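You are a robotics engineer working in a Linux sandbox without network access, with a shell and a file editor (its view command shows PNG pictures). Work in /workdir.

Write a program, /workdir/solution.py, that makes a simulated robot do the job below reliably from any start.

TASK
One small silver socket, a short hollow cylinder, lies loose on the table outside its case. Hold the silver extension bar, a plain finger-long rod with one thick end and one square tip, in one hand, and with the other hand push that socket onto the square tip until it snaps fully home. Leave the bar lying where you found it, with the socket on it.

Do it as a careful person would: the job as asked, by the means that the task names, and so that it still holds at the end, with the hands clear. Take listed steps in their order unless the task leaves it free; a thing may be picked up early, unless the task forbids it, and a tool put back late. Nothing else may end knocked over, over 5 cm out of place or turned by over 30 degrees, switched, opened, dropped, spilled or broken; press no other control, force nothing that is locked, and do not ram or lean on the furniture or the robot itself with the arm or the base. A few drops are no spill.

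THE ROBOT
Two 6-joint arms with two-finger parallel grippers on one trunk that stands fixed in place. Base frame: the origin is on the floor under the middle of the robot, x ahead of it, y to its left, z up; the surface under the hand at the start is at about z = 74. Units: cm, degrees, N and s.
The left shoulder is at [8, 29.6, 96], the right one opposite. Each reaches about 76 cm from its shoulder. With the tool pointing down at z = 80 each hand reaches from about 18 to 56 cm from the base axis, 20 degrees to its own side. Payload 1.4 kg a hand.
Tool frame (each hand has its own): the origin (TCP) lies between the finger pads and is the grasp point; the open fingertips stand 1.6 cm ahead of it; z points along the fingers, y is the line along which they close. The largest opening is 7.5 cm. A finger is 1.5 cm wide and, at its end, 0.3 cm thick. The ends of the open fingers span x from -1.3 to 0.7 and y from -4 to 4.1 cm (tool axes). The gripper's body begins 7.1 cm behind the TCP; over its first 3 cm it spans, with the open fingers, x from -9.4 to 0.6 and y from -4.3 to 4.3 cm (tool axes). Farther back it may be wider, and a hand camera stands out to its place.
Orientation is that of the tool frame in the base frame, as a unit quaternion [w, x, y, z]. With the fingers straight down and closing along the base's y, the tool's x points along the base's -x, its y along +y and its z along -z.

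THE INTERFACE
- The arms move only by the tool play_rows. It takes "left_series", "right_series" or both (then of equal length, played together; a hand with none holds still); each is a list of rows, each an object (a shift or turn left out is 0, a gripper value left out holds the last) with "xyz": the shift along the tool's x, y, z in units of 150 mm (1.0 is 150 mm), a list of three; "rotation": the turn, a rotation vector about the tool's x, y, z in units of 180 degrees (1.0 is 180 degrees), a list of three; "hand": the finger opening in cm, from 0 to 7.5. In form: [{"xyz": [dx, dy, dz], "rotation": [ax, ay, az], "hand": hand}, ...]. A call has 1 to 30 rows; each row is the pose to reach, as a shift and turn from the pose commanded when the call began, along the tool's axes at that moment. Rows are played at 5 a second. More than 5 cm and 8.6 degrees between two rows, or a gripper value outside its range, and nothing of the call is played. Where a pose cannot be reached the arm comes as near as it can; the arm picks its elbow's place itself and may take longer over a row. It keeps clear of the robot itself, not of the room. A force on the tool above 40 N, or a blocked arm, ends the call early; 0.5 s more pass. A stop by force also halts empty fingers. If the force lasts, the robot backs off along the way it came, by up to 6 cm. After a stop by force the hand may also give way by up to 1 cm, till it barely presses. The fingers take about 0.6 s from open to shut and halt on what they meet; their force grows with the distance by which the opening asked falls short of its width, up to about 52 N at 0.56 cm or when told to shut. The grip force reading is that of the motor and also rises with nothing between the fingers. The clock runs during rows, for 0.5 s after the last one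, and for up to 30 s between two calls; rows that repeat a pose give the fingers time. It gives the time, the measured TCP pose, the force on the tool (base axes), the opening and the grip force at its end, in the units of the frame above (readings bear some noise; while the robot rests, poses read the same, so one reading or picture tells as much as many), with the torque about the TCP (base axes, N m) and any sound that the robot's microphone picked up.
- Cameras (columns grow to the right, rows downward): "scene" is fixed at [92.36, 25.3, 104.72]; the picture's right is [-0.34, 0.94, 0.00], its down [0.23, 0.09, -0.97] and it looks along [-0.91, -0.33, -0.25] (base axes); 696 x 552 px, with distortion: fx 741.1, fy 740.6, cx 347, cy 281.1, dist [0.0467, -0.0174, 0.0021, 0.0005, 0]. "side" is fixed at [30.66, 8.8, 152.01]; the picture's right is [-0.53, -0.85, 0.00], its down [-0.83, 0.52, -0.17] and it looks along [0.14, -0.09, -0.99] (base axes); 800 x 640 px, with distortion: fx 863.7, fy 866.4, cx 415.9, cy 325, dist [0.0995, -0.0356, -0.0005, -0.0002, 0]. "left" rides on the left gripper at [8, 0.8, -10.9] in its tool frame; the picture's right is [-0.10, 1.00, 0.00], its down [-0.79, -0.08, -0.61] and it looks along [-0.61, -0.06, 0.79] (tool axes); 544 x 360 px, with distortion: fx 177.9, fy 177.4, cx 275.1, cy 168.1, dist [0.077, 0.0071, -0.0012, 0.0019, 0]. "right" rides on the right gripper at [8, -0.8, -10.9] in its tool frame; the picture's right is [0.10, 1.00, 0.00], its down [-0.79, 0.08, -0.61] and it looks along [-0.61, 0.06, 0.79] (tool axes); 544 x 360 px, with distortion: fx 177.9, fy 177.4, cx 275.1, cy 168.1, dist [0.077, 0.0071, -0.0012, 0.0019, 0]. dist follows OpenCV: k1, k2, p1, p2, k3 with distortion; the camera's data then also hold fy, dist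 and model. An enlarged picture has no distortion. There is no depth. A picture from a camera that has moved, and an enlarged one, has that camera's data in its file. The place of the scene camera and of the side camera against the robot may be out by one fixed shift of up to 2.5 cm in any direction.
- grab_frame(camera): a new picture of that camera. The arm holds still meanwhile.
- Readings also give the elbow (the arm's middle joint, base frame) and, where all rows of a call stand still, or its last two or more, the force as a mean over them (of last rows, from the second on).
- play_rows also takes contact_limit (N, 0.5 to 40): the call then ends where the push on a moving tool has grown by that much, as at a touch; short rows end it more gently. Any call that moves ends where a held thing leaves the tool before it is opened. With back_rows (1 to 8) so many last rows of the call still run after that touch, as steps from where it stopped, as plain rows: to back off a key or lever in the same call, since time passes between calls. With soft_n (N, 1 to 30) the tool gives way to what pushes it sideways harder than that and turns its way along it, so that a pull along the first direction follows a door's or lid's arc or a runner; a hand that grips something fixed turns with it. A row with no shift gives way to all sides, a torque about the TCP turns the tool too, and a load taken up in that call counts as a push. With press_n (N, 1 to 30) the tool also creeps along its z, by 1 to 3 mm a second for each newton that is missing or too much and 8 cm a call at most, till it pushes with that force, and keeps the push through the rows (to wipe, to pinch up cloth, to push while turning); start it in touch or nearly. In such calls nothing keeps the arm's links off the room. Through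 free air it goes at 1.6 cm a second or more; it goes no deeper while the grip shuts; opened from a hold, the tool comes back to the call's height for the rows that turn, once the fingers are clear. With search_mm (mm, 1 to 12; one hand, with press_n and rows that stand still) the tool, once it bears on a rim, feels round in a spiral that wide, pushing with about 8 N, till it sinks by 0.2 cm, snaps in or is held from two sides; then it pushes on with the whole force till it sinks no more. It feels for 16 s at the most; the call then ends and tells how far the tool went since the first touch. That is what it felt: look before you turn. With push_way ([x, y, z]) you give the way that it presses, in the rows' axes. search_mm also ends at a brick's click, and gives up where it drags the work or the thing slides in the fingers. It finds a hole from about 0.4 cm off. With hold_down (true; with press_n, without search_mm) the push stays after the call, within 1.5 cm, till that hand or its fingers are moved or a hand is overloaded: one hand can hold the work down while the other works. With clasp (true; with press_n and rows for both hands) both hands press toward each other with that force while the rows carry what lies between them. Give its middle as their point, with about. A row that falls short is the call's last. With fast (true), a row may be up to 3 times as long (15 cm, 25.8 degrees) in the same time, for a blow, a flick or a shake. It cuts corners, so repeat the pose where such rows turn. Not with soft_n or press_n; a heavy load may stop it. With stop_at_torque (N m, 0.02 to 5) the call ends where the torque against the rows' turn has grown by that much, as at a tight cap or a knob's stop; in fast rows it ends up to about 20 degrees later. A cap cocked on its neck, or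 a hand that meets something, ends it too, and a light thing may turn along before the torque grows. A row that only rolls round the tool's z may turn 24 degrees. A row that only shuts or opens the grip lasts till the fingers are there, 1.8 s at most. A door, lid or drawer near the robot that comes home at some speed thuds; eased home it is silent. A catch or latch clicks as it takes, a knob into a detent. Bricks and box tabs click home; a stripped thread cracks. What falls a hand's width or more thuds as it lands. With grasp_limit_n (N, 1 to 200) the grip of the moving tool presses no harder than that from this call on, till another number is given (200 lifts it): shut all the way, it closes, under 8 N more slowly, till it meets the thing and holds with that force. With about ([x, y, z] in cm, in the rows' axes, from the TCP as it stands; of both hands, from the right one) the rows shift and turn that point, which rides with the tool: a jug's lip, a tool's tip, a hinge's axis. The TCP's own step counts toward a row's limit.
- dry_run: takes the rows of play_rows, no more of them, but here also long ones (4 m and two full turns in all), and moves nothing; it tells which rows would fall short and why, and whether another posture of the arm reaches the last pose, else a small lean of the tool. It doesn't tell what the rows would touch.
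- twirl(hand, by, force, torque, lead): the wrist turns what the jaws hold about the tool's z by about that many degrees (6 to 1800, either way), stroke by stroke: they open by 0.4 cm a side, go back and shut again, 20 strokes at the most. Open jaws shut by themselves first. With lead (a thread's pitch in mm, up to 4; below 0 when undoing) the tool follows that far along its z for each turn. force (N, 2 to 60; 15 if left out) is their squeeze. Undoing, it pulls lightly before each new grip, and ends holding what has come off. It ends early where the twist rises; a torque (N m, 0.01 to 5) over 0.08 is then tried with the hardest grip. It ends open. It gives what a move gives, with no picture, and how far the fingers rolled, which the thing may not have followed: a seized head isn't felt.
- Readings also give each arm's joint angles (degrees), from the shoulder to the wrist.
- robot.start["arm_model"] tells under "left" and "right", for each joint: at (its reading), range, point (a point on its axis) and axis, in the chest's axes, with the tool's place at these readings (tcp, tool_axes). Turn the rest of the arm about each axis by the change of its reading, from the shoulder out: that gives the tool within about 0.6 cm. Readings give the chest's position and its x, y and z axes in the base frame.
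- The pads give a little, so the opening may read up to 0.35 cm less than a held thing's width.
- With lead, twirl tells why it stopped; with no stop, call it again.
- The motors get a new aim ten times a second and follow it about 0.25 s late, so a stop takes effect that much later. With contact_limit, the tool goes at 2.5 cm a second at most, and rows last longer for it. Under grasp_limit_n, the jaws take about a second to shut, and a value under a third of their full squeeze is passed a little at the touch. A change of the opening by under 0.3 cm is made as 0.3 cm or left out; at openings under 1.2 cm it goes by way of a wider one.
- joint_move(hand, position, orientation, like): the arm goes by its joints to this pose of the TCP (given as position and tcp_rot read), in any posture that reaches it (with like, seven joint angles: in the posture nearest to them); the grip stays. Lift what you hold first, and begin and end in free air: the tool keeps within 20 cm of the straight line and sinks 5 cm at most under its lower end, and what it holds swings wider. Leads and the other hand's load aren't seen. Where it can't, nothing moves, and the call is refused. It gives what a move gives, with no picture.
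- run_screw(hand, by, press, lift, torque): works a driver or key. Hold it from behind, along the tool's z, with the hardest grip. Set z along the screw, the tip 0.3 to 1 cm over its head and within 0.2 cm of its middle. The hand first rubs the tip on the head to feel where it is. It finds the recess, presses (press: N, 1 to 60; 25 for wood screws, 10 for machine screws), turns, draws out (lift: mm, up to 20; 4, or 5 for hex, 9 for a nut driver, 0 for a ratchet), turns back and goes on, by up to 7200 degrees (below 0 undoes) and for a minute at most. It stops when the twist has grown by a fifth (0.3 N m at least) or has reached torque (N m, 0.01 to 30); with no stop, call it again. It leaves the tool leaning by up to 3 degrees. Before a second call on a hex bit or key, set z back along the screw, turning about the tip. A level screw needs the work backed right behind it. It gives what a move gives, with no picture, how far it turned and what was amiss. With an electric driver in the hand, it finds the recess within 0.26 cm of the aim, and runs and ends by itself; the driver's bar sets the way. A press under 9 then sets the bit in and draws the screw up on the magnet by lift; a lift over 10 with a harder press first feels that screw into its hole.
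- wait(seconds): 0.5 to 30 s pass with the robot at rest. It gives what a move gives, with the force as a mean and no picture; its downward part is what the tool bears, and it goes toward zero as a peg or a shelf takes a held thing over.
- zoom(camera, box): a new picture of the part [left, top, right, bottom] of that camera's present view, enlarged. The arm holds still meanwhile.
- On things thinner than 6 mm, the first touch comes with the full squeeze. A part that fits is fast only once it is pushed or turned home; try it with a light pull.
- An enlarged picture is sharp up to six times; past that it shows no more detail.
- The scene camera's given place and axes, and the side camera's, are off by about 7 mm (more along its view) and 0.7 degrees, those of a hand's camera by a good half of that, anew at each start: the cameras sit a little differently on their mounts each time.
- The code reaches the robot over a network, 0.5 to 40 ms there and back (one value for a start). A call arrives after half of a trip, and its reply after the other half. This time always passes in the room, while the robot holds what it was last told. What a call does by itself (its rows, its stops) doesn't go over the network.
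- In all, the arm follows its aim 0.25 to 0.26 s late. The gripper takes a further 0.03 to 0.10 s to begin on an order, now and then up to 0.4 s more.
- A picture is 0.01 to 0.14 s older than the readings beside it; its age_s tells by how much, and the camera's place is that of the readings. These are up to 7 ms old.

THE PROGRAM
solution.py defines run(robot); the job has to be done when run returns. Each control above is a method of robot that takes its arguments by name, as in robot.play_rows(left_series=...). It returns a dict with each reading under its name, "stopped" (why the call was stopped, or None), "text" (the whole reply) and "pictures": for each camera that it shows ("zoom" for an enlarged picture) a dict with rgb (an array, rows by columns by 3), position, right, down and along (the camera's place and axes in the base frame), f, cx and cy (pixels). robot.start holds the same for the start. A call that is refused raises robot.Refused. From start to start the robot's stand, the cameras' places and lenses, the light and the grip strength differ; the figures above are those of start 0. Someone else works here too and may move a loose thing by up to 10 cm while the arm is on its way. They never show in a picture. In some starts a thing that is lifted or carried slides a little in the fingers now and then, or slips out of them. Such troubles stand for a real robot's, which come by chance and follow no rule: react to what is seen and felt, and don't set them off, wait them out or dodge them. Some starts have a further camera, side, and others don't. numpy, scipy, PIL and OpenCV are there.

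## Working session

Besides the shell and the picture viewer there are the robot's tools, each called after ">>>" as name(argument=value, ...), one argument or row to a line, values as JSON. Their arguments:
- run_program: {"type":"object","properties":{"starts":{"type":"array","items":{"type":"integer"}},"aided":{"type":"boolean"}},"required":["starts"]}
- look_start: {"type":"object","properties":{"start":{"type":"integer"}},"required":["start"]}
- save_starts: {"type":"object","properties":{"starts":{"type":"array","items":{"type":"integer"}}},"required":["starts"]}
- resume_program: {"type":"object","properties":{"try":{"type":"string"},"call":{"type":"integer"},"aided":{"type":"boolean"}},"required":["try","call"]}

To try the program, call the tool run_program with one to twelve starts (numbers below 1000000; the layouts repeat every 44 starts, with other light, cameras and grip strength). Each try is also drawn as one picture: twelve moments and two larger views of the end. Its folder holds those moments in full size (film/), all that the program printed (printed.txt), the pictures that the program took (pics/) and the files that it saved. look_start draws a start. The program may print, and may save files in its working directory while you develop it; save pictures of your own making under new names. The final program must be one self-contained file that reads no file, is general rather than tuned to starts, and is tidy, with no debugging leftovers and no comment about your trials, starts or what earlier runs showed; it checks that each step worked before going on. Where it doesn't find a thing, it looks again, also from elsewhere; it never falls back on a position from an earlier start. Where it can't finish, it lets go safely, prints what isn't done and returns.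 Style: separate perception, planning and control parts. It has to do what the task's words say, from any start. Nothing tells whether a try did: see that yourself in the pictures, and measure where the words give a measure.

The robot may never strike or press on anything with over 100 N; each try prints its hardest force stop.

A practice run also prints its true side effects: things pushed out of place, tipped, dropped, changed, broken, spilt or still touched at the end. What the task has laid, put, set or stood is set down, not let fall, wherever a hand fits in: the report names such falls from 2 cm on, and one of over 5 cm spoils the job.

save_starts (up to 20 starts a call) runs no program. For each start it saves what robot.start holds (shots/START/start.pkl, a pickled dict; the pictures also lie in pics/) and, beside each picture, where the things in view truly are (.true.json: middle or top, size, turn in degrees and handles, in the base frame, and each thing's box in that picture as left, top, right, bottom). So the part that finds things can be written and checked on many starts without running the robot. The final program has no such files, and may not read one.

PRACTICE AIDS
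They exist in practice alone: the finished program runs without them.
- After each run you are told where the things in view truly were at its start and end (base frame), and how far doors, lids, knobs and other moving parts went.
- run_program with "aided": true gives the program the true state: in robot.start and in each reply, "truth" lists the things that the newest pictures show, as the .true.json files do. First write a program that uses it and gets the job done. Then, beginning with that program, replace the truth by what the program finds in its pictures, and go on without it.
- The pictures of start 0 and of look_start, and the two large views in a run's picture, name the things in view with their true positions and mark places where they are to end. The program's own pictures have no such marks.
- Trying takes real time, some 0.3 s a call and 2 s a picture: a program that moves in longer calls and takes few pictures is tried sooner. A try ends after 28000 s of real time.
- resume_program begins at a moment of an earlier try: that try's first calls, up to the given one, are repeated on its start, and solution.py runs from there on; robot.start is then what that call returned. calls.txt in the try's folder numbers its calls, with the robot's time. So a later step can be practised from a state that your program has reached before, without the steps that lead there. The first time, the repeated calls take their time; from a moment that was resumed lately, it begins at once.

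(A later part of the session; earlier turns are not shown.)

>>> run_program(
  starts=[13,17,25,26,27,28,29,30,31,32,33,34],
  aided=true,
)

```text
start 13: the program ran to its end; ended at 164 s after 125 calls; force stops 0; side effects: none; picture: runs/031_start13/film.png
truly, at the start (base frame, cm): extension bar middle [53.0, 6.3, 74.7], turned 0.0 degrees; 10 mm socket middle [49.7, 0.0, 74.8], turned -90.0 degrees; 2.1 mm hex key middle [59.8, -14.6, 74.4], turned -170.0 degrees; 2.2 mm hex key middle [61.7, -11.9, 75.7], turned -74.0 degrees; 2 mm hex key middle [61.7, -12.2, 75.7], turned -74.0 degrees; 2.5 mm hex key middle [61.7, -11.5, 75.7], turned -74.0 degrees; 3 mm hex key middle [61.7, -10.9, 75.7], turned -74.0 degrees; 1.5 mm hex key middle [61.8, -12.6, 75.7], turned -74.0 degrees; 4 mm hex key middle [60.8, -14.0, 74.2], turned 8.0 degrees; hex key holder middle [63.0, -10.3, 74.9], turned -74.0 degrees; 4.5 mm hex key middle [62.7, -11.6, 75.2], turned -74.0 degrees; 3.5 mm hex key middle [62.8, -12.8, 75.2], turned -74.0 degrees; 5 mm hex key middle [62.8, -10.9, 75.2], turned -74.0 degrees; 6 mm hex key middle [62.8, -10.0, 75.2], turned -74.0 degrees; red test lead middle [57.0, -33.6, 76.5]; black test lead middle [56.4, -33.3, 74.7]
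truly, at the end (base frame, cm): extension bar middle [52.5, 6.2, 74.8], turned 1.0 degrees; wall switch toggle middle [52.3, -31.4, 75.6], turned to -26.0 degrees (shut -26.0, open 26.0); red test probe middle [54.1, -33.7, 77.3], turned 155.0 degrees; wall switch middle [53.7, -32.1, 75.6], turned -98.0 degrees; red test lead middle [57.0, -33.6, 76.5]; black test lead middle [56.4, -33.3, 74.7]; red lead plug middle [55.6, -37.2, 74.4], turned 146.0 degrees; spare lead with a bare end middle [60.6, -31.9, 76.7]; 2.1 mm hex key middle [59.8, -14.6, 74.4], turned -170.0 degrees; black lead plug middle [62.0, -31.1, 74.4], turned 80.0 degrees; 10 mm socket middle [52.6, 2.3, 74.9], turned 176.0 degrees; 4 mm hex key middle [60.8, -14.0, 74.2], turned 8.0 degrees; black test probe middle [64.6, -30.2, 74.7], turned 71.0 degrees; 1.5 mm hex key middle [61.8, -12.6, 75.7], turned -74.0 degrees; 2 mm hex key middle [61.7, -12.2, 75.7], turned -74.0 degrees; 2.2 mm hex key middle [61.7, -11.9, 75.7], turned -74.0 degrees
truly, parts that move: wall switch toggle turns from -26 (shut) to 26 (open) degrees: -26 at the start, -26 to -26 on the way, -26 at the end; multimeter dial turns from -60 (shut) to 60 (open) degrees: -60 at the start, -60 to -60 on the way, -60 at the end; socket case lid turns from 0 (shut) to 165 (open) degrees: -0 at the start, -0 to -0 on the way, -0 at the end
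The socket is on the bar, and the bar lies where it was found.

start 17: the program ran to its end; ended at 176 s after 133 calls; force stops 0; side effects: none; picture: runs/031_start17/film.png
truly, at the start (base frame, cm): extension bar middle [53.0, 6.2, 74.7], turned 0.0 degrees; 10 mm socket middle [49.7, 0.0, 74.8], turned -90.0 degrees; wall switch toggle middle [52.3, -31.4, 75.6], turned to -26.0 degrees (shut -26.0, open 26.0); 2.1 mm hex key middle [59.8, -14.6, 74.4], turned -170.0 degrees; 2.2 mm hex key middle [61.6, -12.0, 75.7], turned -74.0 degrees; 3 mm hex key middle [61.7, -10.9, 75.7], turned -74.0 degrees; 2 mm hex key middle [61.7, -12.2, 75.7], turned -74.0 degrees; 2.5 mm hex key middle [61.7, -11.5, 75.7], turned -74.0 degrees; 1.5 mm hex key middle [61.8, -12.6, 75.7], turned -74.0 degrees; 1.3 mm hex key middle [61.8, -12.9, 75.7], turned -74.0 degrees; wall switch middle [53.7, -32.1, 75.6], turned -98.0 degrees; 4 mm hex key middle [60.8, -14.0, 74.2], turned 8.0 degrees; red test probe middle [54.1, -33.8, 77.3], turned 155.0 degrees; hex key holder middle [63.0, -10.3, 74.9], turned -74.0 degrees; 4.5 mm hex key middle [62.7, -11.6, 75.2], turned -74.0 degrees
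truly, at the end (base frame, cm): extension bar middle [53.4, 6.0, 74.8], turned 0.0 degrees; wall switch toggle middle [52.3, -31.4, 75.6], turned to -26.0 degrees (shut -26.0, open 26.0); red test probe middle [54.1, -33.8, 77.3], turned 155.0 degrees; wall switch middle [53.7, -32.1, 75.6], turned -98.0 degrees; red test lead middle [57.0, -33.7, 76.5]; black test lead middle [56.4, -33.3, 74.7]; red lead plug middle [55.6, -37.2, 74.4], turned 146.0 degrees; spare lead with a bare end middle [60.6, -31.9, 76.7]; 2.1 mm hex key middle [59.8, -14.6, 74.4], turned -170.0 degrees; black lead plug middle [61.9, -31.1, 74.4], turned 80.0 degrees; multimeter dial middle [63.6, 36.0, 77.9], turned to -60.0 degrees (shut -60.0, open 60.0); 4 mm hex key middle [60.8, -14.0, 74.2], turned 8.0 degrees; 10 mm socket middle [53.4, 2.1, 74.8], turned 1.0 degrees; black test probe middle [64.6, -30.2, 74.7], turned 71.0 degrees; 1.3 mm hex key middle [61.8, -12.9, 75.7], turned -74.0 degrees; 1.5 mm hex key middle [61.8, -12.6, 75.7], turned -74.0 degrees
truly, parts that move: wall switch toggle turns from -26 (shut) to 26 (open) degrees: -26 at the start, -26 to -26 on the way, -26 at the end; multimeter dial turns from -60 (shut) to 60 (open) degrees: -60 at the start, -60 to -60 on the way, -60 at the end; socket case lid turns from 0 (shut) to 165 (open) degrees: -0 at the start, -0 to -0 on the way, -0 at the end
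The socket is on the bar, and the bar lies where it was found.

start 25: the program ran to its end; ended at 183 s after 136 calls; force stops 0; side effects: none; picture: runs/031_start25/film.png
truly, at the start (base frame, cm): extension bar middle [53.0, 6.3, 74.7], turned 0.0 degrees; 10 mm socket middle [49.7, 0.0, 74.8], turned -90.0 degrees; 2.1 mm hex key middle [59.8, -14.6, 74.4], turned -170.0 degrees; wall switch toggle middle [52.3, -31.4, 75.6], turned to -26.0 degrees (shut -26.0, open 26.0); 2.2 mm hex key middle [61.7, -11.9, 75.7], turned -74.0 degrees; 2 mm hex key middle [61.7, -12.2, 75.7], turned -74.0 degrees; 2.5 mm hex key middle [61.7, -11.5, 75.7], turned -74.0 degrees; 3 mm hex key middle [61.7, -10.9, 75.7], turned -74.0 degrees; 1.5 mm hex key middle [61.8, -12.6, 75.7], turned -74.0 degrees; 1.3 mm hex key middle [61.8, -12.9, 75.7], turned -74.0 degrees; 4 mm hex key middle [60.8, -14.0, 74.2], turned 8.0 degrees; wall switch middle [53.7, -32.1, 75.6], turned -98.0 degrees; hex key holder middle [63.0, -10.3, 74.9], turned -74.0 degrees; 4.5 mm hex key middle [62.7, -11.6, 75.2], turned -74.0 degrees; 3.5 mm hex key middle [62.8, -12.8, 75.2], turned -74.0 degrees; 5 mm hex key middle [62.8, -10.9, 75.2], turned -74.0 degrees
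truly, at the end (base frame, cm): extension bar middle [53.3, 6.1, 74.8], turned 0.0 degrees; wall switch toggle middle [52.3, -31.4, 75.6], turned to -26.0 degrees (shut -26.0, open 26.0); red test probe middle [54.1, -33.7, 77.3], turned 155.0 degrees; wall switch middle [53.7, -32.1, 75.6], turned -98.0 degrees; red test lead middle [57.0, -33.6, 76.5]; black test lead middle [56.4, -33.3, 74.7]; red lead plug middle [55.6, -37.2, 74.4], turned 146.0 degrees; spare lead with a bare end middle [60.6, -31.9, 76.7]; 2.1 mm hex key middle [59.8, -14.6, 74.4], turned -170.0 degrees; black lead plug middle [62.0, -31.1, 74.4], turned 80.0 degrees; 4 mm hex key middle [60.8, -14.0, 74.2], turned 8.0 degrees; multimeter dial middle [63.6, 36.0, 77.9], turned to -60.0 degrees (shut -60.0, open 60.0); 1.3 mm hex key middle [61.8, -12.9, 75.7], turned -74.0 degrees; black test probe middle [64.6, -30.2, 74.7], turned 71.0 degrees; 10 mm socket middle [53.3, 2.2, 74.8], turned 2.0 degrees; 1.5 mm hex key middle [61.8, -12.6, 75.7], turned -74.0 degrees
truly, parts that move: wall switch toggle turns from -26 (shut) to 26 (open) degrees: -26 at the start, -26 to -26 on the way, -26 at the end; multimeter dial turns from -60 (shut) to 60 (open) degrees: -60 at the start, -60 to -60 on the way, -60 at the end; socket case lid turns from 0 (shut) to 165 (open) degrees: -0 at the start, -0 to -0 on the way, -0 at the end
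The socket is on the bar, and the bar lies where it was found.

start 26: the program ran to its end; ended at 288 s after 223 calls; force stops 0; side effects: none; picture: runs/031_start26/film.png
truly, at the start (base frame, cm): extension bar middle [53.0, -3.8, 74.7], turned 0.0 degrees; 10 mm socket middle [49.7, -10.0, 74.8], turned -90.0 degrees; 2.1 mm hex key middle [59.8, -24.6, 74.4], turned -170.0 degrees; 3 mm hex key middle [61.7, -20.9, 75.7], turned -74.0 degrees; 2.5 mm hex key middle [61.7, -21.5, 75.7], turned -74.0 degrees; 2.2 mm hex key middle [61.6, -22.0, 75.7], turned -74.0 degrees; 2 mm hex key middle [61.7, -22.2, 75.7], turned -74.0 degrees; 1.5 mm hex key middle [61.8, -22.6, 75.7], turned -74.0 degrees; 1.3 mm hex key middle [61.8, -22.9, 75.7], turned -74.0 degrees; 4 mm hex key middle [60.8, -24.0, 74.2], turned 8.0 degrees; hex key holder middle [63.0, -20.3, 74.9], turned -74.0 degrees; 6 mm hex key middle [62.8, -20.0, 75.2], turned -74.0 degrees; 4.5 mm hex key middle [62.7, -21.6, 75.2], turned -74.0 degrees; 5 mm hex key middle [62.8, -20.9, 75.2], turned -74.0 degrees; 3.5 mm hex key middle [62.8, -22.8, 75.2], turned -74.0 degrees; wall switch toggle middle [52.3, -41.4, 75.6], turned to -26.0 degrees (shut -26.0, open 26.0)
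truly, at the end (base frame, cm): extension bar middle [53.6, -4.1, 74.8], turned 2.0 degrees; wall switch toggle middle [52.3, -41.4, 75.6], turned to -26.0 degrees (shut -26.0, open 26.0); wall switch middle [53.7, -42.1, 75.6], turned -98.0 degrees; 2.1 mm hex key middle [59.8, -24.6, 74.4], turned -170.0 degrees; red test probe middle [54.1, -43.8, 77.3], turned 155.0 degrees; 10 mm socket middle [53.8, -8.0, 74.8], turned 4.0 degrees; multimeter dial middle [63.6, 26.0, 77.9], turned to -60.0 degrees (shut -60.0, open 60.0); 4 mm hex key middle [60.8, -24.0, 74.2], turned 8.0 degrees; 1.3 mm hex key middle [61.8, -22.9, 75.7], turned -74.0 degrees; 2 mm hex key middle [61.7, -22.2, 75.7], turned -74.0 degrees; 1.5 mm hex key middle [61.8, -22.6, 75.7], turned -74.0 degrees; 2.2 mm hex key middle [61.6, -22.0, 75.7], turned -74.0 degrees; red test lead middle [57.0, -43.7, 76.5]; 2.5 mm hex key middle [61.7, -21.5, 75.7], turned -74.0 degrees; black test lead middle [56.4, -43.3, 74.7]; 3 mm hex key middle [61.7, -20.9, 75.7], turned -74.0 degrees
truly, parts that move: wall switch toggle turns from -26 (shut) to 26 (open) degrees: -26 at the start, -26 to -26 on the way, -26 at the end; socket case lid turns from 0 (shut) to 165 (open) degrees: -0 at the start, -0 to -0 on the way, -0 at the end; multimeter dial turns from -60 (shut) to 60 (open) degrees: -60 at the start, -60 to -60 on the way, -60 at the end
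Setback: stopped in row 6 (left hand): the held thing left the tool
Setback: stopped in row 6 (left hand): the held thing left the tool
The socket is on the bar, and the bar lies where it was found.

start 27: the program ran to its end; ended at 176 s after 137 calls; force stops 0; side effects: none; picture: runs/031_start27/film.png
truly, at the start (base frame, cm): extension bar middle [53.0, 1.2, 74.7], turned 0.0 degrees; 10 mm socket middle [49.7, -5.0, 74.8], turned -90.0 degrees; 4 mm hex key middle [60.8, -19.0, 74.2], turned 8.0 degrees; hex key holder middle [63.0, -15.3, 74.9], turned -74.0 degrees; wall switch middle [53.7, -37.1, 75.6], turned -98.0 degrees; 5 mm hex key middle [62.8, -15.9, 75.2], turned -74.0 degrees; 6 mm hex key middle [62.8, -15.0, 75.2], turned -74.0 degrees; red test probe middle [54.1, -38.8, 77.3], turned 155.0 degrees; red test lead middle [57.0, -38.7, 76.5]; black test lead middle [56.4, -38.3, 74.7]; spare lead with a bare end middle [60.6, -36.9, 76.7]; multimeter dial middle [63.6, 31.0, 77.9], turned to -60.0 degrees (shut -60.0, open 60.0); red lead plug middle [55.6, -42.2, 74.4], turned 146.0 degrees
truly, at the end (base frame, cm): extension bar middle [53.3, 1.2, 74.8], turned 0.0 degrees; wall switch toggle middle [52.3, -36.4, 75.6], turned to -26.0 degrees (shut -26.0, open 26.0); wall switch middle [53.7, -37.1, 75.6], turned -98.0 degrees; red test probe middle [54.1, -38.8, 77.3], turned 155.0 degrees; red test lead middle [57.0, -38.7, 76.5]; black test lead middle [56.4, -38.3, 74.7]; 2.1 mm hex key middle [59.8, -19.6, 74.4], turned -170.0 degrees; red lead plug middle [55.6, -42.2, 74.4], turned 146.0 degrees; spare lead with a bare end middle [60.6, -36.9, 76.7]; 4 mm hex key middle [60.8, -19.0, 74.2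], turned 8.0 degrees; multimeter dial middle [63.6, 31.0, 77.9], turned to -60.0 degrees (shut -60.0, open 60.0); 2.5 mm hex key middle [61.7, -16.5, 75.7], turned -74.0 degrees; 3 mm hex key middle [61.7, -15.9, 75.7], turned -74.0 degrees; 10 mm socket middle [53.3, -2.7, 74.8], turned 1.0 degrees; black lead plug middle [61.9, -36.1, 74.4], turned 80.0 degrees; 3.5 mm hex key middle [62.8, -17.8, 75.2], turned -74.0 degrees
truly, parts that move: multimeter dial turns from -60 (shut) to 60 (open) degrees: -60 at the start, -60 to -60 on the way, -60 at the end; socket case catch turns from 0 (shut) to 25 (open) degrees: -0 at the start, -0 to -0 on the way, -0 at the end; wall switch toggle turns from -26 (shut) to 26 (open) degrees: -26 at the start, -26 to -26 on the way, -26 at the end; socket case lid turns from 0 (shut) to 165 (open) degrees: -0 at the start, -0 to -0 on the way, -0 at the end
The socket is on the bar, and the bar lies where it was found.

start 28: the program ran to its end; ended at 174 s after 133 calls; force stops 0; side effects: none; picture: runs/031_start28/film.png
truly, at the start (base frame, cm): extension bar middle [48.0, 1.3, 74.7], turned 0.0 degrees; 10 mm socket middle [44.7, -5.0, 74.8], turned -90.0 degrees; multimeter dial middle [58.6, 31.0, 77.9], turned to -60.0 degrees (shut -60.0, open 60.0); 2.1 mm hex key middle [54.8, -19.6, 74.4], turned -170.0 degrees; 3 mm hex key middle [56.7, -15.9, 75.7], turned -74.0 degrees; 2.5 mm hex key middle [56.7, -16.5, 75.7], turned -74.0 degrees; 2.2 mm hex key middle [56.7, -16.9, 75.7], turned -74.0 degrees; 2 mm hex key middle [56.7, -17.2, 75.7], turned -74.0 degrees; 1.5 mm hex key middle [56.8, -17.6, 75.7], turned -74.0 degrees; 1.3 mm hex key middle [56.8, -17.9, 75.7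], turned -74.0 degrees; 4 mm hex key middle [55.8, -19.0, 74.2], turned 8.0 degrees; hex key holder middle [58.0, -15.3, 74.9], turned -74.0 degrees; multimeter middle [60.0, 31.0, 75.7], turned -90.0 degrees; 4.5 mm hex key middle [57.7, -16.6, 75.2], turned -74.0 degrees; 6 mm hex key middle [57.8, -15.0, 75.2], turned -74.0 degrees; 5 mm hex key middle [57.8, -15.9, 75.2], turned -74.0 degrees
truly, at the end (base frame, cm): extension bar middle [48.3, 1.3, 74.8], turned -1.0 degrees; wall switch toggle middle [47.3, -36.4, 75.6], turned to -26.0 degrees (shut -26.0, open 26.0); wall switch middle [48.7, -37.1, 75.6], turned -98.0 degrees; red test probe middle [49.1, -38.7, 77.3], turned 155.0 degrees; red test lead middle [52.0, -38.6, 76.5]; black test lead middle [51.4, -38.3, 74.7]; 2.1 mm hex key middle [54.8, -19.6, 74.4], turned -170.0 degrees; multimeter dial middle [58.6, 31.0, 77.9], turned to -60.0 degrees (shut -60.0, open 60.0); spare lead with a bare end middle [55.6, -36.9, 76.7]; 4 mm hex key middle [55.8, -19.0, 74.2], turned 8.0 degrees; 1.3 mm hex key middle [56.8, -17.9, 75.7], turned -74.0 degrees; 1.5 mm hex key middle [56.8, -17.6, 75.7], turned -74.0 degrees; 2 mm hex key middle [56.7, -17.2, 75.7], turned -74.0 degrees; 2.2 mm hex key middle [56.7, -16.9, 75.7], turned -74.0 degrees; 2.5 mm hex key middle [56.7, -16.5, 75.7], turned -74.0 degrees; 3 mm hex key middle [56.7, -15.9, 75.7], turned -74.0 degrees
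truly, parts that move: multimeter dial turns from -60 (shut) to 60 (open) degrees: -60 at the start, -60 to -60 on the way, -60 at the end; wall switch toggle turns from -26 (shut) to 26 (open) degrees: -26 at the start, -26 to -26 on the way, -26 at the end
The socket is on the bar, and the bar lies where it was found.

start 29: the program ran to its end; ended at 186 s after 140 calls; force stops 0; side effects: none; picture: runs/031_start29/film.png
truly, at the start (base frame, cm): extension bar middle [53.0, 6.2, 74.7], turned 0.0 degrees; 10 mm socket middle [49.7, 0.0, 74.8], turned -90.0 degrees; 2.1 mm hex key middle [59.8, -14.6, 74.4], turned -170.0 degrees; wall switch middle [53.7, -32.1, 75.6], turned -98.0 degrees; red test probe middle [54.1, -33.8, 77.3], turned 155.0 degrees; 1.3 mm hex key middle [61.8, -12.9, 75.7], turned -74.0 degrees; 2 mm hex key middle [61.7, -12.2, 75.7], turned -74.0 degrees; 1.5 mm hex key middle [61.8, -12.6, 75.7], turned -74.0 degrees; 2.2 mm hex key middle [61.6, -12.0, 75.7], turned -74.0 degrees; 4 mm hex key middle [60.8, -14.0, 74.2], turned 8.0 degrees; 2.5 mm hex key middle [61.7, -11.5, 75.7], turned -74.0 degrees; 3 mm hex key middle [61.7, -10.9, 75.7], turned -74.0 degrees; hex key holder middle [63.0, -10.3, 74.9], turned -74.0 degrees; 3.5 mm hex key middle [62.8, -12.8, 75.2], turned -74.0 degrees; red test lead middle [57.0, -33.7, 76.5]; 4.5 mm hex key middle [62.7, -11.6, 75.2], turned -74.0 degrees
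truly, at the end (base frame, cm): extension bar middle [53.1, 6.2, 74.8], turned 0.0 degrees; wall switch toggle middle [52.3, -31.4, 75.6], turned to -26.0 degrees (shut -26.0, open 26.0); red test probe middle [54.1, -33.8, 77.3], turned 155.0 degrees; wall switch middle [53.7, -32.1, 75.6], turned -98.0 degrees; red test lead middle [57.0, -33.7, 76.5]; black test lead middle [56.4, -33.3, 74.7]; red lead plug middle [55.6, -37.2, 74.4], turned 146.0 degrees; spare lead with a bare end middle [60.6, -31.9, 76.7]; 2.1 mm hex key middle [59.8, -14.6, 74.4], turned -170.0 degrees; black lead plug middle [61.9, -31.1, 74.4], turned 80.0 degrees; 4 mm hex key middle [60.8, -14.0, 74.2], turned 8.0 degrees; multimeter dial middle [63.6, 36.0, 77.9], turned to -60.0 degrees (shut -60.0, open 60.0); 10 mm socket middle [53.1, 2.3, 74.8], turned -47.0 degrees; black test probe middle [64.6, -30.2, 74.7], turned 71.0 degrees; 1.3 mm hex key middle [61.8, -12.9, 75.7], turned -74.0 degrees; 1.5 mm hex key middle [61.8, -12.6, 75.7], turned -74.0 degrees
truly, parts that move: wall switch toggle turns from -26 (shut) to 26 (open) degrees: -26 at the start, -26 to -26 on the way, -26 at the end; multimeter dial turns from -60 (shut) to 60 (open) degrees: -60 at the start, -60 to -60 on the way, -60 at the end; socket case lid turns from 0 (shut) to 165 (open) degrees: -0 at the start, -0 to -0 on the way, -0 at the end
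The socket is on the bar, and the bar lies where it was found.

start 30: the program ran to its end; ended at 226 s after 176 calls; force stops 0; side effects: none; picture: runs/031_start30/film.png
truly, at the start (base frame, cm): extension bar middle [53.0, -3.8, 74.7], turned 0.0 degrees; 10 mm socket middle [49.7, -10.0, 74.8], turned -90.0 degrees; 3 mm hex key middle [61.7, -20.9, 75.7], turned -74.0 degrees; 4 mm hex key middle [60.8, -24.0, 74.2], turned 8.0 degrees; hex key holder middle [63.0, -20.3, 74.9], turned -74.0 degrees; wall switch middle [53.7, -42.1, 75.6], turned -98.0 degrees; 4.5 mm hex key middle [62.7, -21.6, 75.2], turned -74.0 degrees; 5 mm hex key middle [62.8, -20.9, 75.2], turned -74.0 degrees; 6 mm hex key middle [62.8, -20.0, 75.2], turned -74.0 degrees; red test probe middle [54.1, -43.8, 77.3], turned 155.0 degrees; red test lead middle [57.0, -43.7, 76.5]; black test lead middle [56.4, -43.3, 74.7]; spare lead with a bare end middle [60.6, -41.9, 76.7]; red lead plug middle [55.6, -47.2, 74.4], turned 146.0 degrees; multimeter dial middle [63.6, 26.0, 77.9], turned to -60.0 degrees (shut -60.0, open 60.0); black test probe middle [64.6, -40.2, 74.7], turned 71.0 degrees
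truly, at the end (base frame, cm): extension bar middle [53.5, -3.9, 74.8], turned 0.0 degrees; wall switch middle [53.7, -42.1, 75.6], turned -98.0 degrees; 2.1 mm hex key middle [59.8, -24.6, 74.4], turned -170.0 degrees; red test probe middle [54.1, -43.8, 77.3], turned 155.0 degrees; 10 mm socket middle [53.5, -7.8, 74.8], turned 3.0 degrees; multimeter dial middle [63.6, 26.0, 77.9], turned to -60.0 degrees (shut -60.0, open 60.0); 4 mm hex key middle [60.8, -24.0, 74.2], turned 8.0 degrees; 2.2 mm hex key middle [61.6, -22.0, 75.7], turned -74.0 degrees; red test lead middle [57.0, -43.7, 76.5]; 2.5 mm hex key middle [61.7, -21.5, 75.7], turned -74.0 degrees; 3 mm hex key middle [61.7, -20.9, 75.7], turned -74.0 degrees; black test lead middle [56.4, -43.3, 74.7]; hex key holder middle [63.0, -20.3, 74.9], turned -74.0 degrees; 3.5 mm hex key middle [62.8, -22.8, 75.2], turned -74.0 degrees; 4.5 mm hex key middle [62.7, -21.6, 75.2], turned -74.0 degrees; 5 mm hex key middle [62.8, -20.9, 75.2], turned -74.0 degrees
truly, parts that move: multimeter dial turns from -60 (shut) to 60 (open) degrees: -60 at the start, -60 to -60 on the way, -60 at the end; socket case lid turns from 0 (shut) to 165 (open) degrees: -0 at the start, -0 to -0 on the way, -0 at the end; wall switch toggle turns from -26 (shut) to 26 (open) degrees: -26 at the start, -26 to -26 on the way, -26 at the end
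Setback: stopped in row 4 (left hand): the held thing left the tool
The socket is on the bar, and the bar lies where it was found.

start 31: the program ran to its end; ended at 170 s after 127 calls; force stops 0; side effects: none; picture: runs/031_start31/film.png
truly, at the start (base frame, cm): extension bar middle [53.0, 1.2, 74.7], turned 0.0 degrees; 10 mm socket middle [49.7, -5.0, 74.8], turned -90.0 degrees; 2.1 mm hex key middle [59.8, -19.6, 74.4], turned -170.0 degrees; multimeter dial middle [63.6, 31.0, 77.9], turned to -60.0 degrees (shut -60.0, open 60.0); 3 mm hex key middle [61.7, -15.9, 75.7], turned -74.0 degrees; 2.5 mm hex key middle [61.7, -16.5, 75.7], turned -74.0 degrees; 2.2 mm hex key middle [61.6, -17.0, 75.7], turned -74.0 degrees; 2 mm hex key middle [61.7, -17.2, 75.7], turned -74.0 degrees; 1.5 mm hex key middle [61.8, -17.6, 75.7], turned -74.0 degrees; 1.3 mm hex key middle [61.8, -17.9, 75.7], turned -74.0 degrees; 4 mm hex key middle [60.8, -19.0, 74.2], turned 8.0 degrees; hex key holder middle [63.0, -15.3, 74.9], turned -74.0 degrees; 4.5 mm hex key middle [62.7, -16.6, 75.2], turned -74.0 degrees; 6 mm hex key middle [62.8, -15.0, 75.2], turned -74.0 degrees; 5 mm hex key middle [62.8, -15.9, 75.2], turned -74.0 degrees; 3.5 mm hex key middle [62.8, -17.8, 75.2], turned -74.0 degrees
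truly, at the end (base frame, cm): extension bar middle [53.3, 1.1, 74.8], turned 1.0 degrees; wall switch toggle middle [52.3, -36.4, 75.6], turned to -26.0 degrees (shut -26.0, open 26.0); wall switch middle [53.7, -37.1, 75.6], turned -98.0 degrees; red test probe middle [54.1, -38.8, 77.3], turned 155.0 degrees; red test lead middle [57.0, -38.7, 76.5]; black test lead middle [56.4, -38.3, 74.7]; 2.1 mm hex key middle [59.8, -19.6, 74.4], turned -170.0 degrees; spare lead with a bare end middle [60.6, -36.9, 76.7]; 4 mm hex key middle [60.8, -19.0, 74.2], turned 8.0 degrees; multimeter dial middle [63.6, 31.0, 77.9], turned to -60.0 degrees (shut -60.0, open 60.0); 1.3 mm hex key middle [61.8, -17.9, 75.7], turned -74.0 degrees; 1.5 mm hex key middle [61.8, -17.6, 75.7], turned -74.0 degrees; 2 mm hex key middle [61.7, -17.2, 75.7], turned -74.0 degrees; 2.2 mm hex key middle [61.6, -17.0, 75.7], turned -74.0 degrees; 2.5 mm hex key middle [61.7, -16.5, 75.7], turned -74.0 degrees; 3 mm hex key middle [61.7, -15.9, 75.7], turned -74.0 degrees
truly, parts that move: multimeter dial turns from -60 (shut) to 60 (open) degrees: -60 at the start, -60 to -60 on the way, -60 at the end; wall switch toggle turns from -26 (shut) to 26 (open) degrees: -26 at the start, -26 to -26 on the way, -26 at the end; socket case lid turns from 0 (shut) to 165 (open) degrees: -0 at the start, -0 to -0 on the way, -0 at the end
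The socket is on the bar, and the bar lies where it was found.

start 32: the program ran to its end; ended at 178 s after 128 calls; force stops 0; side effects: none; picture: runs/031_start32/film.png
truly, at the start (base frame, cm): extension bar middle [48.0, 1.2, 74.7], turned 0.0 degrees; 10 mm socket middle [44.7, -5.0, 74.8], turned -90.0 degrees; 2.1 mm hex key middle [54.8, -19.6, 74.4], turned -170.0 degrees; 2.2 mm hex key middle [56.6, -17.0, 75.7], turned -74.0 degrees; 3 mm hex key middle [56.7, -15.9, 75.7], turned -74.0 degrees; 2.5 mm hex key middle [56.7, -16.5, 75.7], turned -74.0 degrees; 2 mm hex key middle [56.7, -17.2, 75.7], turned -74.0 degrees; 1.5 mm hex key middle [56.8, -17.6, 75.7], turned -74.0 degrees; 1.3 mm hex key middle [56.8, -17.9, 75.7], turned -74.0 degrees; 4 mm hex key middle [55.8, -19.0, 74.2], turned 8.0 degrees; hex key holder middle [58.0, -15.3, 74.9], turned -74.0 degrees; 4.5 mm hex key middle [57.7, -16.6, 75.2], turned -74.0 degrees; 5 mm hex key middle [57.8, -15.9, 75.2], turned -74.0 degrees; 6 mm hex key middle [57.8, -15.0, 75.2], turned -74.0 degrees; 3.5 mm hex key middle [57.8, -17.8, 75.2], turned -74.0 degrees; wall switch toggle middle [47.3, -36.4, 75.6], turned to -26.0 degrees (shut -26.0, open 26.0)
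truly, at the end (base frame, cm): extension bar middle [48.3, 1.0, 74.8], turned 0.0 degrees; wall switch toggle middle [47.3, -36.4, 75.6], turned to -26.0 degrees (shut -26.0, open 26.0); wall switch middle [48.7, -37.1, 75.6], turned -98.0 degrees; red test probe middle [49.1, -38.8, 77.3], turned 155.0 degrees; red test lead middle [52.0, -38.7, 76.5]; black test lead middle [51.4, -38.3, 74.7]; 2.1 mm hex key middle [54.8, -19.6, 74.4], turned -170.0 degrees; spare lead with a bare end middle [55.6, -36.9, 76.7]; multimeter dial middle [58.6, 31.0, 77.9], turned to -60.0 degrees (shut -60.0, open 60.0); 4 mm hex key middle [55.8, -19.0, 74.2], turned 8.0 degrees; 1.3 mm hex key middle [56.8, -17.9, 75.7], turned -74.0 degrees; 1.5 mm hex key middle [56.8, -17.6, 75.7], turned -74.0 degrees; 2 mm hex key middle [56.7, -17.2, 75.7], turned -74.0 degrees; 2.2 mm hex key middle [56.6, -17.0, 75.7], turned -74.0 degrees; 2.5 mm hex key middle [56.7, -16.5, 75.7], turned -74.0 degrees; 3 mm hex key middle [56.7, -15.9, 75.7], turned -74.0 degrees
truly, parts that move: wall switch toggle turns from -26 (shut) to 26 (open) degrees: -26 at the start, -26 to -26 on the way, -26 at the end; multimeter dial turns from -60 (shut) to 60 (open) degrees: -60 at the start, -60 to -60 on the way, -60 at the end; socket case lid turns from 0 (shut) to 165 (open) degrees: -0 at the start, -0 to -0 on the way, -0 at the end
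The socket is on the bar, and the bar lies where it was found.

start 33: the program ran to its end; ended at 229 s after 173 calls; force stops 0; side effects: none; picture: runs/031_start33/film.png
truly, at the start (base frame, cm): extension bar middle [53.0, 6.2, 74.7], turned 0.0 degrees; 10 mm socket middle [49.7, 0.0, 74.8], turned -90.0 degrees; 2.1 mm hex key middle [59.8, -14.6, 74.4], turned -170.0 degrees; wall switch middle [53.7, -32.1, 75.6], turned -98.0 degrees; 2 mm hex key middle [61.7, -12.2, 75.7], turned -74.0 degrees; red test probe middle [54.1, -33.8, 77.3], turned 155.0 degrees; 2.2 mm hex key middle [61.6, -12.0, 75.7], turned -74.0 degrees; 1.3 mm hex key middle [61.8, -12.9, 75.7], turned -74.0 degrees; 1.5 mm hex key middle [61.8, -12.6, 75.7], turned -74.0 degrees; 2.5 mm hex key middle [61.7, -11.5, 75.7], turned -74.0 degrees; 4 mm hex key middle [60.8, -14.0, 74.2], turned 8.0 degrees; 3 mm hex key middle [61.7, -10.9, 75.7], turned -74.0 degrees; hex key holder middle [63.0, -10.3, 74.9], turned -74.0 degrees; 3.5 mm hex key middle [62.8, -12.8, 75.2], turned -74.0 degrees; 4.5 mm hex key middle [62.7, -11.6, 75.2], turned -74.0 degrees; 5 mm hex key middle [62.8, -10.9, 75.2], turned -74.0 degrees
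truly, at the end (base frame, cm): extension bar middle [53.4, 6.3, 74.8], turned 0.0 degrees; wall switch toggle middle [52.3, -31.4, 75.6], turned to -26.0 degrees (shut -26.0, open 26.0); red test probe middle [54.1, -33.8, 77.3], turned 155.0 degrees; wall switch middle [53.7, -32.1, 75.6], turned -98.0 degrees; red test lead middle [57.0, -33.7, 76.5]; black test lead middle [56.4, -33.3, 74.7]; red lead plug middle [55.6, -37.2, 74.4], turned 146.0 degrees; spare lead with a bare end middle [60.6, -31.9, 76.7]; 2.1 mm hex key middle [59.8, -14.6, 74.4], turned -170.0 degrees; black lead plug middle [61.9, -31.1, 74.4], turned 80.0 degrees; multimeter dial middle [63.6, 36.0, 77.9], turned to -60.0 degrees (shut -60.0, open 60.0); 4 mm hex key middle [60.8, -14.0, 74.2], turned 8.0 degrees; 10 mm socket middle [53.4, 2.4, 74.8], turned 1.0 degrees; 1.3 mm hex key middle [61.8, -12.9, 75.7], turned -74.0 degrees; black test probe middle [64.6, -30.2, 74.7], turned 71.0 degrees; 1.5 mm hex key middle [61.8, -12.6, 75.7], turned -74.0 degrees
truly, parts that move: wall switch toggle turns from -26 (shut) to 26 (open) degrees: -26 at the start, -26 to -26 on the way, -26 at the end; multimeter dial turns from -60 (shut) to 60 (open) degrees: -60 at the start, -60 to -60 on the way, -60 at the end; socket case lid turns from 0 (shut) to 165 (open) degrees: -0 at the start, -0 to -0 on the way, -0 at the end
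Setback: stopped in row 6 (left hand): the held thing left the tool
The socket is on the bar, and the bar lies where it was found.

start 34: the program ran to its end; ended at 374 s after 305 calls; force stops 0; side effects: none; picture: runs/031_start34/film.png
truly, at the start (base frame, cm): extension bar middle [53.0, -3.8, 74.7], turned 0.0 degrees; 10 mm socket middle [49.7, -10.0, 74.8], turned -90.0 degrees; 3 mm hex key middle [61.7, -20.9, 75.7], turned -74.0 degrees; 2.5 mm hex key middle [61.7, -21.5, 75.7], turned -74.0 degrees; 2.2 mm hex key middle [61.6, -22.0, 75.7], turned -74.0 degrees; 2 mm hex key middle [61.7, -22.2, 75.7], turned -74.0 degrees; multimeter dial middle [63.6, 26.0, 77.9], turned to -60.0 degrees (shut -60.0, open 60.0); hex key holder middle [63.0, -20.3, 74.9], turned -74.0 degrees; 4 mm hex key middle [60.8, -24.0, 74.2], turned 8.0 degrees; 6 mm hex key middle [62.8, -20.0, 75.2], turned -74.0 degrees; 5 mm hex key middle [62.8, -20.9, 75.2], turned -74.0 degrees; 4.5 mm hex key middle [62.7, -21.6, 75.2], turned -74.0 degrees; multimeter middle [65.0, 26.0, 75.7], turned -90.0 degrees; wall switch toggle middle [52.3, -41.4, 75.6], turned to -26.0 degrees (shut -26.0, open 26.0); wall switch middle [53.7, -42.1, 75.6], turned -98.0 degrees; red test probe middle [54.1, -43.8, 77.3], turned 155.0 degrees
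truly, at the end (base frame, cm): extension bar middle [53.4, -3.6, 74.8], turned 0.0 degrees; wall switch toggle middle [52.3, -41.4, 75.6], turned to -26.0 degrees (shut -26.0, open 26.0); wall switch middle [53.7, -42.1, 75.6], turned -98.0 degrees; 2.1 mm hex key middle [59.8, -24.6, 74.4], turned -170.0 degrees; red test probe middle [54.1, -43.8, 77.3], turned 155.0 degrees; 10 mm socket middle [53.5, -7.5, 74.8], turned 2.0 degrees; 4 mm hex key middle [60.8, -24.0, 74.2], turned 8.0 degrees; 2 mm hex key middle [61.7, -22.2, 75.7], turned -74.0 degrees; 2.2 mm hex key middle [61.6, -22.0, 75.7], turned -74.0 degrees; 2.5 mm hex key middle [61.7, -21.5, 75.7], turned -74.0 degrees; 3 mm hex key middle [61.7, -20.9, 75.7], turned -74.0 degrees; red test lead middle [57.0, -43.7, 76.5]; multimeter dial middle [63.6, 26.0, 77.9], turned to -60.0 degrees (shut -60.0, open 60.0); black test lead middle [56.4, -43.3, 74.7]; hex key holder middle [63.0, -20.3, 74.9], turned -74.0 degrees; 3.5 mm hex key middle [62.8, -22.8, 75.2], turned -74.0 degrees
truly, parts that move: multimeter dial turns from -60 (shut) to 60 (open) degrees: -60 at the start, -60 to -60 on the way, -60 at the end; wall switch toggle turns from -26 (shut) to 26 (open) degrees: -26 at the start, -26 to -26 on the way, -26 at the end; socket case lid turns from 0 (shut) to 165 (open) degrees: -0 at the start, -0 to -0 on the way, -0 at the end
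Setback: the two parts are not both seen from both hands
Setback: stopped in row 6 (left hand): the held thing left the tool
The socket is on the bar, and the bar lies where it was found.
```

```bash
cd /workdir && for s in 26 30 33 34; do echo "== $s"; grep -v "  fit\|spots" runs/031_start$s/log.txt | grep -B4 -A6 "PRINT.*Setback" | sed -e "s/'10 '/so/; s/'ext'/bar/" | cut -c1-170; done
```

```text
== 26
  truth #27 t=37.1 [(bar, [53.0, -3.8, 74.7], 0.0, 92), (so, [49.7, -10.0, 74.8], -90.0, 90)]
  truth #29 t=38.7 [(bar, [53.0, -3.8, 74.7], 0.0, 92), (so, [49.7, -10.0, 74.8], -90.0, 90)]
  truth #38 t=46.4 [(bar, [53.0, -3.8, 74.7], 0.0, 92), (so, [49.7, -10.0, 74.8], -90.0, 90)]
#40 t=50.5 stopped in row 6 (left hand): the held thing left the tool; the commanded pose is now the measured one ['stopped in row 6 (left hand): the held thing left the 
PRINT #40 Setback: stopped in row 6 (left hand): the held thing left the tool
take_stock #40 t=50.5 
take #40 t=50.5 left
  truth #43 t=55.8 [(bar, [52.3, -3.2, 74.7], -1.0, 92), (so, [49.7, -10.0, 74.8], -90.0, 90)]
  truth #44 t=55.8 [(bar, [52.3, -3.2, 74.7], -1.0, 92), (so, [49.7, -10.0, 74.8], -90.0, 90)]
  truth #45 t=55.8 [(bar, [52.3, -3.2, 74.7], -1.0, 92), (so, [49.7, -10.0, 74.8], -90.0, 90)]
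  truth #46 t=55.8 [(bar, [52.3, -3.2, 74.7], -1.0, 92), (so, [49.7, -10.0, 74.8], -90.0, 90)]
--
  truth #80 t=108.7 [(bar, [52.3, -3.2, 74.7], -1.0, 92), (so, [49.7, -10.0, 74.8], -90.0, 90)]
  truth #82 t=109.7 [(bar, [52.3, -3.2, 74.7], -1.0, 92), (so, [49.7, -10.0, 74.8], -90.0, 90)]
  truth #91 t=117.3 [(bar, [52.3, -3.2, 74.7], -1.0, 92), (so, [49.7, -10.0, 74.8], -90.0, 90)]
#93 t=121.2 stopped in row 6 (left hand): the held thing left the tool; the commanded pose is now the measured one ['stopped in row 6 (left hand): the held thing left the
PRINT #93 Setback: stopped in row 6 (left hand): the held thing left the tool
take_stock #93 t=121.2 
take #93 t=121.2 left
  truth #96 t=126.5 [(bar, [51.7, -2.4, 74.7], -1.0, 92), (so, [49.7, -10.0, 74.8], -90.0, 90)]
  truth #97 t=126.5 [(bar, [51.7, -2.4, 74.7], -1.0, 92), (so, [49.7, -10.0, 74.8], -90.0, 90)]
  truth #98 t=126.5 [(bar, [51.7, -2.4, 74.7], -1.0, 92), (so, [49.7, -10.0, 74.8], -90.0, 90)]
  truth #99 t=126.5 [(bar, [51.7, -2.4, 74.7], -1.0, 92), (so, [49.7, -10.0, 74.8], -90.0, 90)]
== 30
check_hold #39 t=47.6 left
  truth #40 t=47.6 [(bar, [51.9, -2.9, 75.1], 2.0, 94), (so, [49.7, -10.0, 74.8], -90.0, 90)]
  held left [ 0.12 -0.02  0.31] [-0.  -0.8 -0.2] roll 152 0
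#41 t=49.7 stopped in row 4 (left hand): the held thing left the tool; the commanded pose is now the measured one ['stopped in row 4 (left hand): the held thing left the 
PRINT #41 Setback: stopped in row 4 (left hand): the held thing left the tool
take_stock #41 t=49.7 
take #41 t=49.7 left
  truth #44 t=55.0 [(bar, [51.3, -2.4, 74.7], 0.0, 92), (so, [49.7, -10.0, 74.8], -90.0, 90)]
  truth #45 t=55.0 [(bar, [51.3, -2.4, 74.7], 0.0, 92), (so, [49.7, -10.0, 74.8], -90.0, 90)]
  truth #46 t=55.0 [(bar, [51.3, -2.4, 74.7], 0.0, 92), (so, [49.7, -10.0, 74.8], -90.0, 90)]
  truth #47 t=55.0 [(bar, [51.3, -2.4, 74.7], 0.0, 92), (so, [49.7, -10.0, 74.8], -90.0, 90)]
== 33
  truth #19 t=29.5 [(bar, [53.0, 6.2, 74.7], 0.0, 92), (so, [49.7, 0.0, 74.8], -90.0, 90)]
  truth #25 t=34.3 [(bar, [53.0, 6.2, 74.7], 0.0, 92), (so, [49.7, 0.0, 74.8], -90.0, 90)]
  truth #34 t=41.8 [(bar, [53.0, 6.2, 74.7], 0.0, 92), (so, [49.7, 0.0, 74.8], -90.0, 90)]
#36 t=45.5 stopped in row 6 (left hand): the held thing left the tool; the commanded pose is now the measured one ['stopped in row 6 (left hand): the held thing left the 
PRINT #36 Setback: stopped in row 6 (left hand): the held thing left the tool
take_stock #36 t=45.5 
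take #36 t=45.5 left
  truth #39 t=51.3 [(bar, [52.3, 6.6, 74.7], -7.0, 92), (so, [49.7, 0.0, 74.8], -90.0, 90)]
  truth #40 t=51.3 [(bar, [52.3, 6.6, 74.7], -7.0, 92), (so, [49.7, 0.0, 74.8], -90.0, 90)]
  truth #41 t=51.3 [(bar, [52.3, 6.6, 74.7], -7.0, 92), (so, [49.7, 0.0, 74.8], -90.0, 90)]
  truth #42 t=51.3 [(bar, [52.3, 6.6, 74.7], -7.0, 92), (so, [49.7, 0.0, 74.8], -90.0, 90)]
== 34
  truth #134 t=149.9 [(bar, [36.6, 5.2, 78.3], -11.0, 92), (so, [43.5, -8.6, 78.7], -12.0, 91)]
  truth #135 t=149.9 [(bar, [36.6, 5.2, 78.3], -11.0, 92), (so, [43.5, -8.6, 78.7], -12.0, 91)]
  truth #136 t=149.9 [(bar, [36.6, 5.2, 78.3], -11.0, 92), (so, [43.5, -8.6, 78.7], -12.0, 91)]
 look #136 [-0.64 -9.52  5.48] [-0.1  0.4  1.5] -> [-0.52 -9.6   5.44] [0.8 0.8 1. ]
PRINT #136 Setback: the two parts are not both seen from both hands
take_stock #136 t=149.9 
check_hold #136 t=149.9 left
  truth #137 t=149.9 [(bar, [36.6, 5.2, 78.3], -11.0, 92), (so, [43.5, -8.6, 78.7], -12.0, 91)]
  held left [0.17 0.   0.08] [ 0.   1.1 -0. ] roll 163 0
check_hold #137 t=149.9 right
  truth #138 t=149.9 [(bar, [36.6, 5.2, 78.3], -11.0, 92), (so, [43.5, -8.6, 78.7], -12.0, 91)]
--
  truth #206 t=258.8 [(bar, [37.7, 8.1, 74.8], 110.0, 90), (so, [41.4, 9.5, 74.8], 110.0, 90)]
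  truth #212 t=263.7 [(bar, [37.7, 8.1, 74.8], 110.0, 90), (so, [41.4, 9.5, 74.8], 110.0, 90)]
  truth #221 t=271.4 [(bar, [37.7, 8.1, 74.8], 110.0, 90), (so, [41.4, 9.5, 74.8], 110.0, 90)]
#223 t=275.5 stopped in row 6 (left hand): the held thing left the tool; the commanded pose is now the measured one ['stopped in row 6 (left hand): the held thing left th
PRINT #223 Setback: stopped in row 6 (left hand): the held thing left the tool
take_stock #223 t=275.5 
put_back #223 t=275.5 
take #223 t=275.5 left
  truth #226 t=281.0 [(bar, [36.3, 8.7, 74.8], 111.0, 90), (so, [40.0, 10.1, 74.8], 111.0, 90)]
  truth #227 t=281.0 [(bar, [36.3, 8.7, 74.8], 111.0, 90), (so, [40.0, 10.1, 74.8], 111.0, 90)]
  truth #228 t=281.0 [(bar, [36.3, 8.7, 74.8], 111.0, 90), (so, [40.0, 10.1, 74.8], 111.0, 90)]
```

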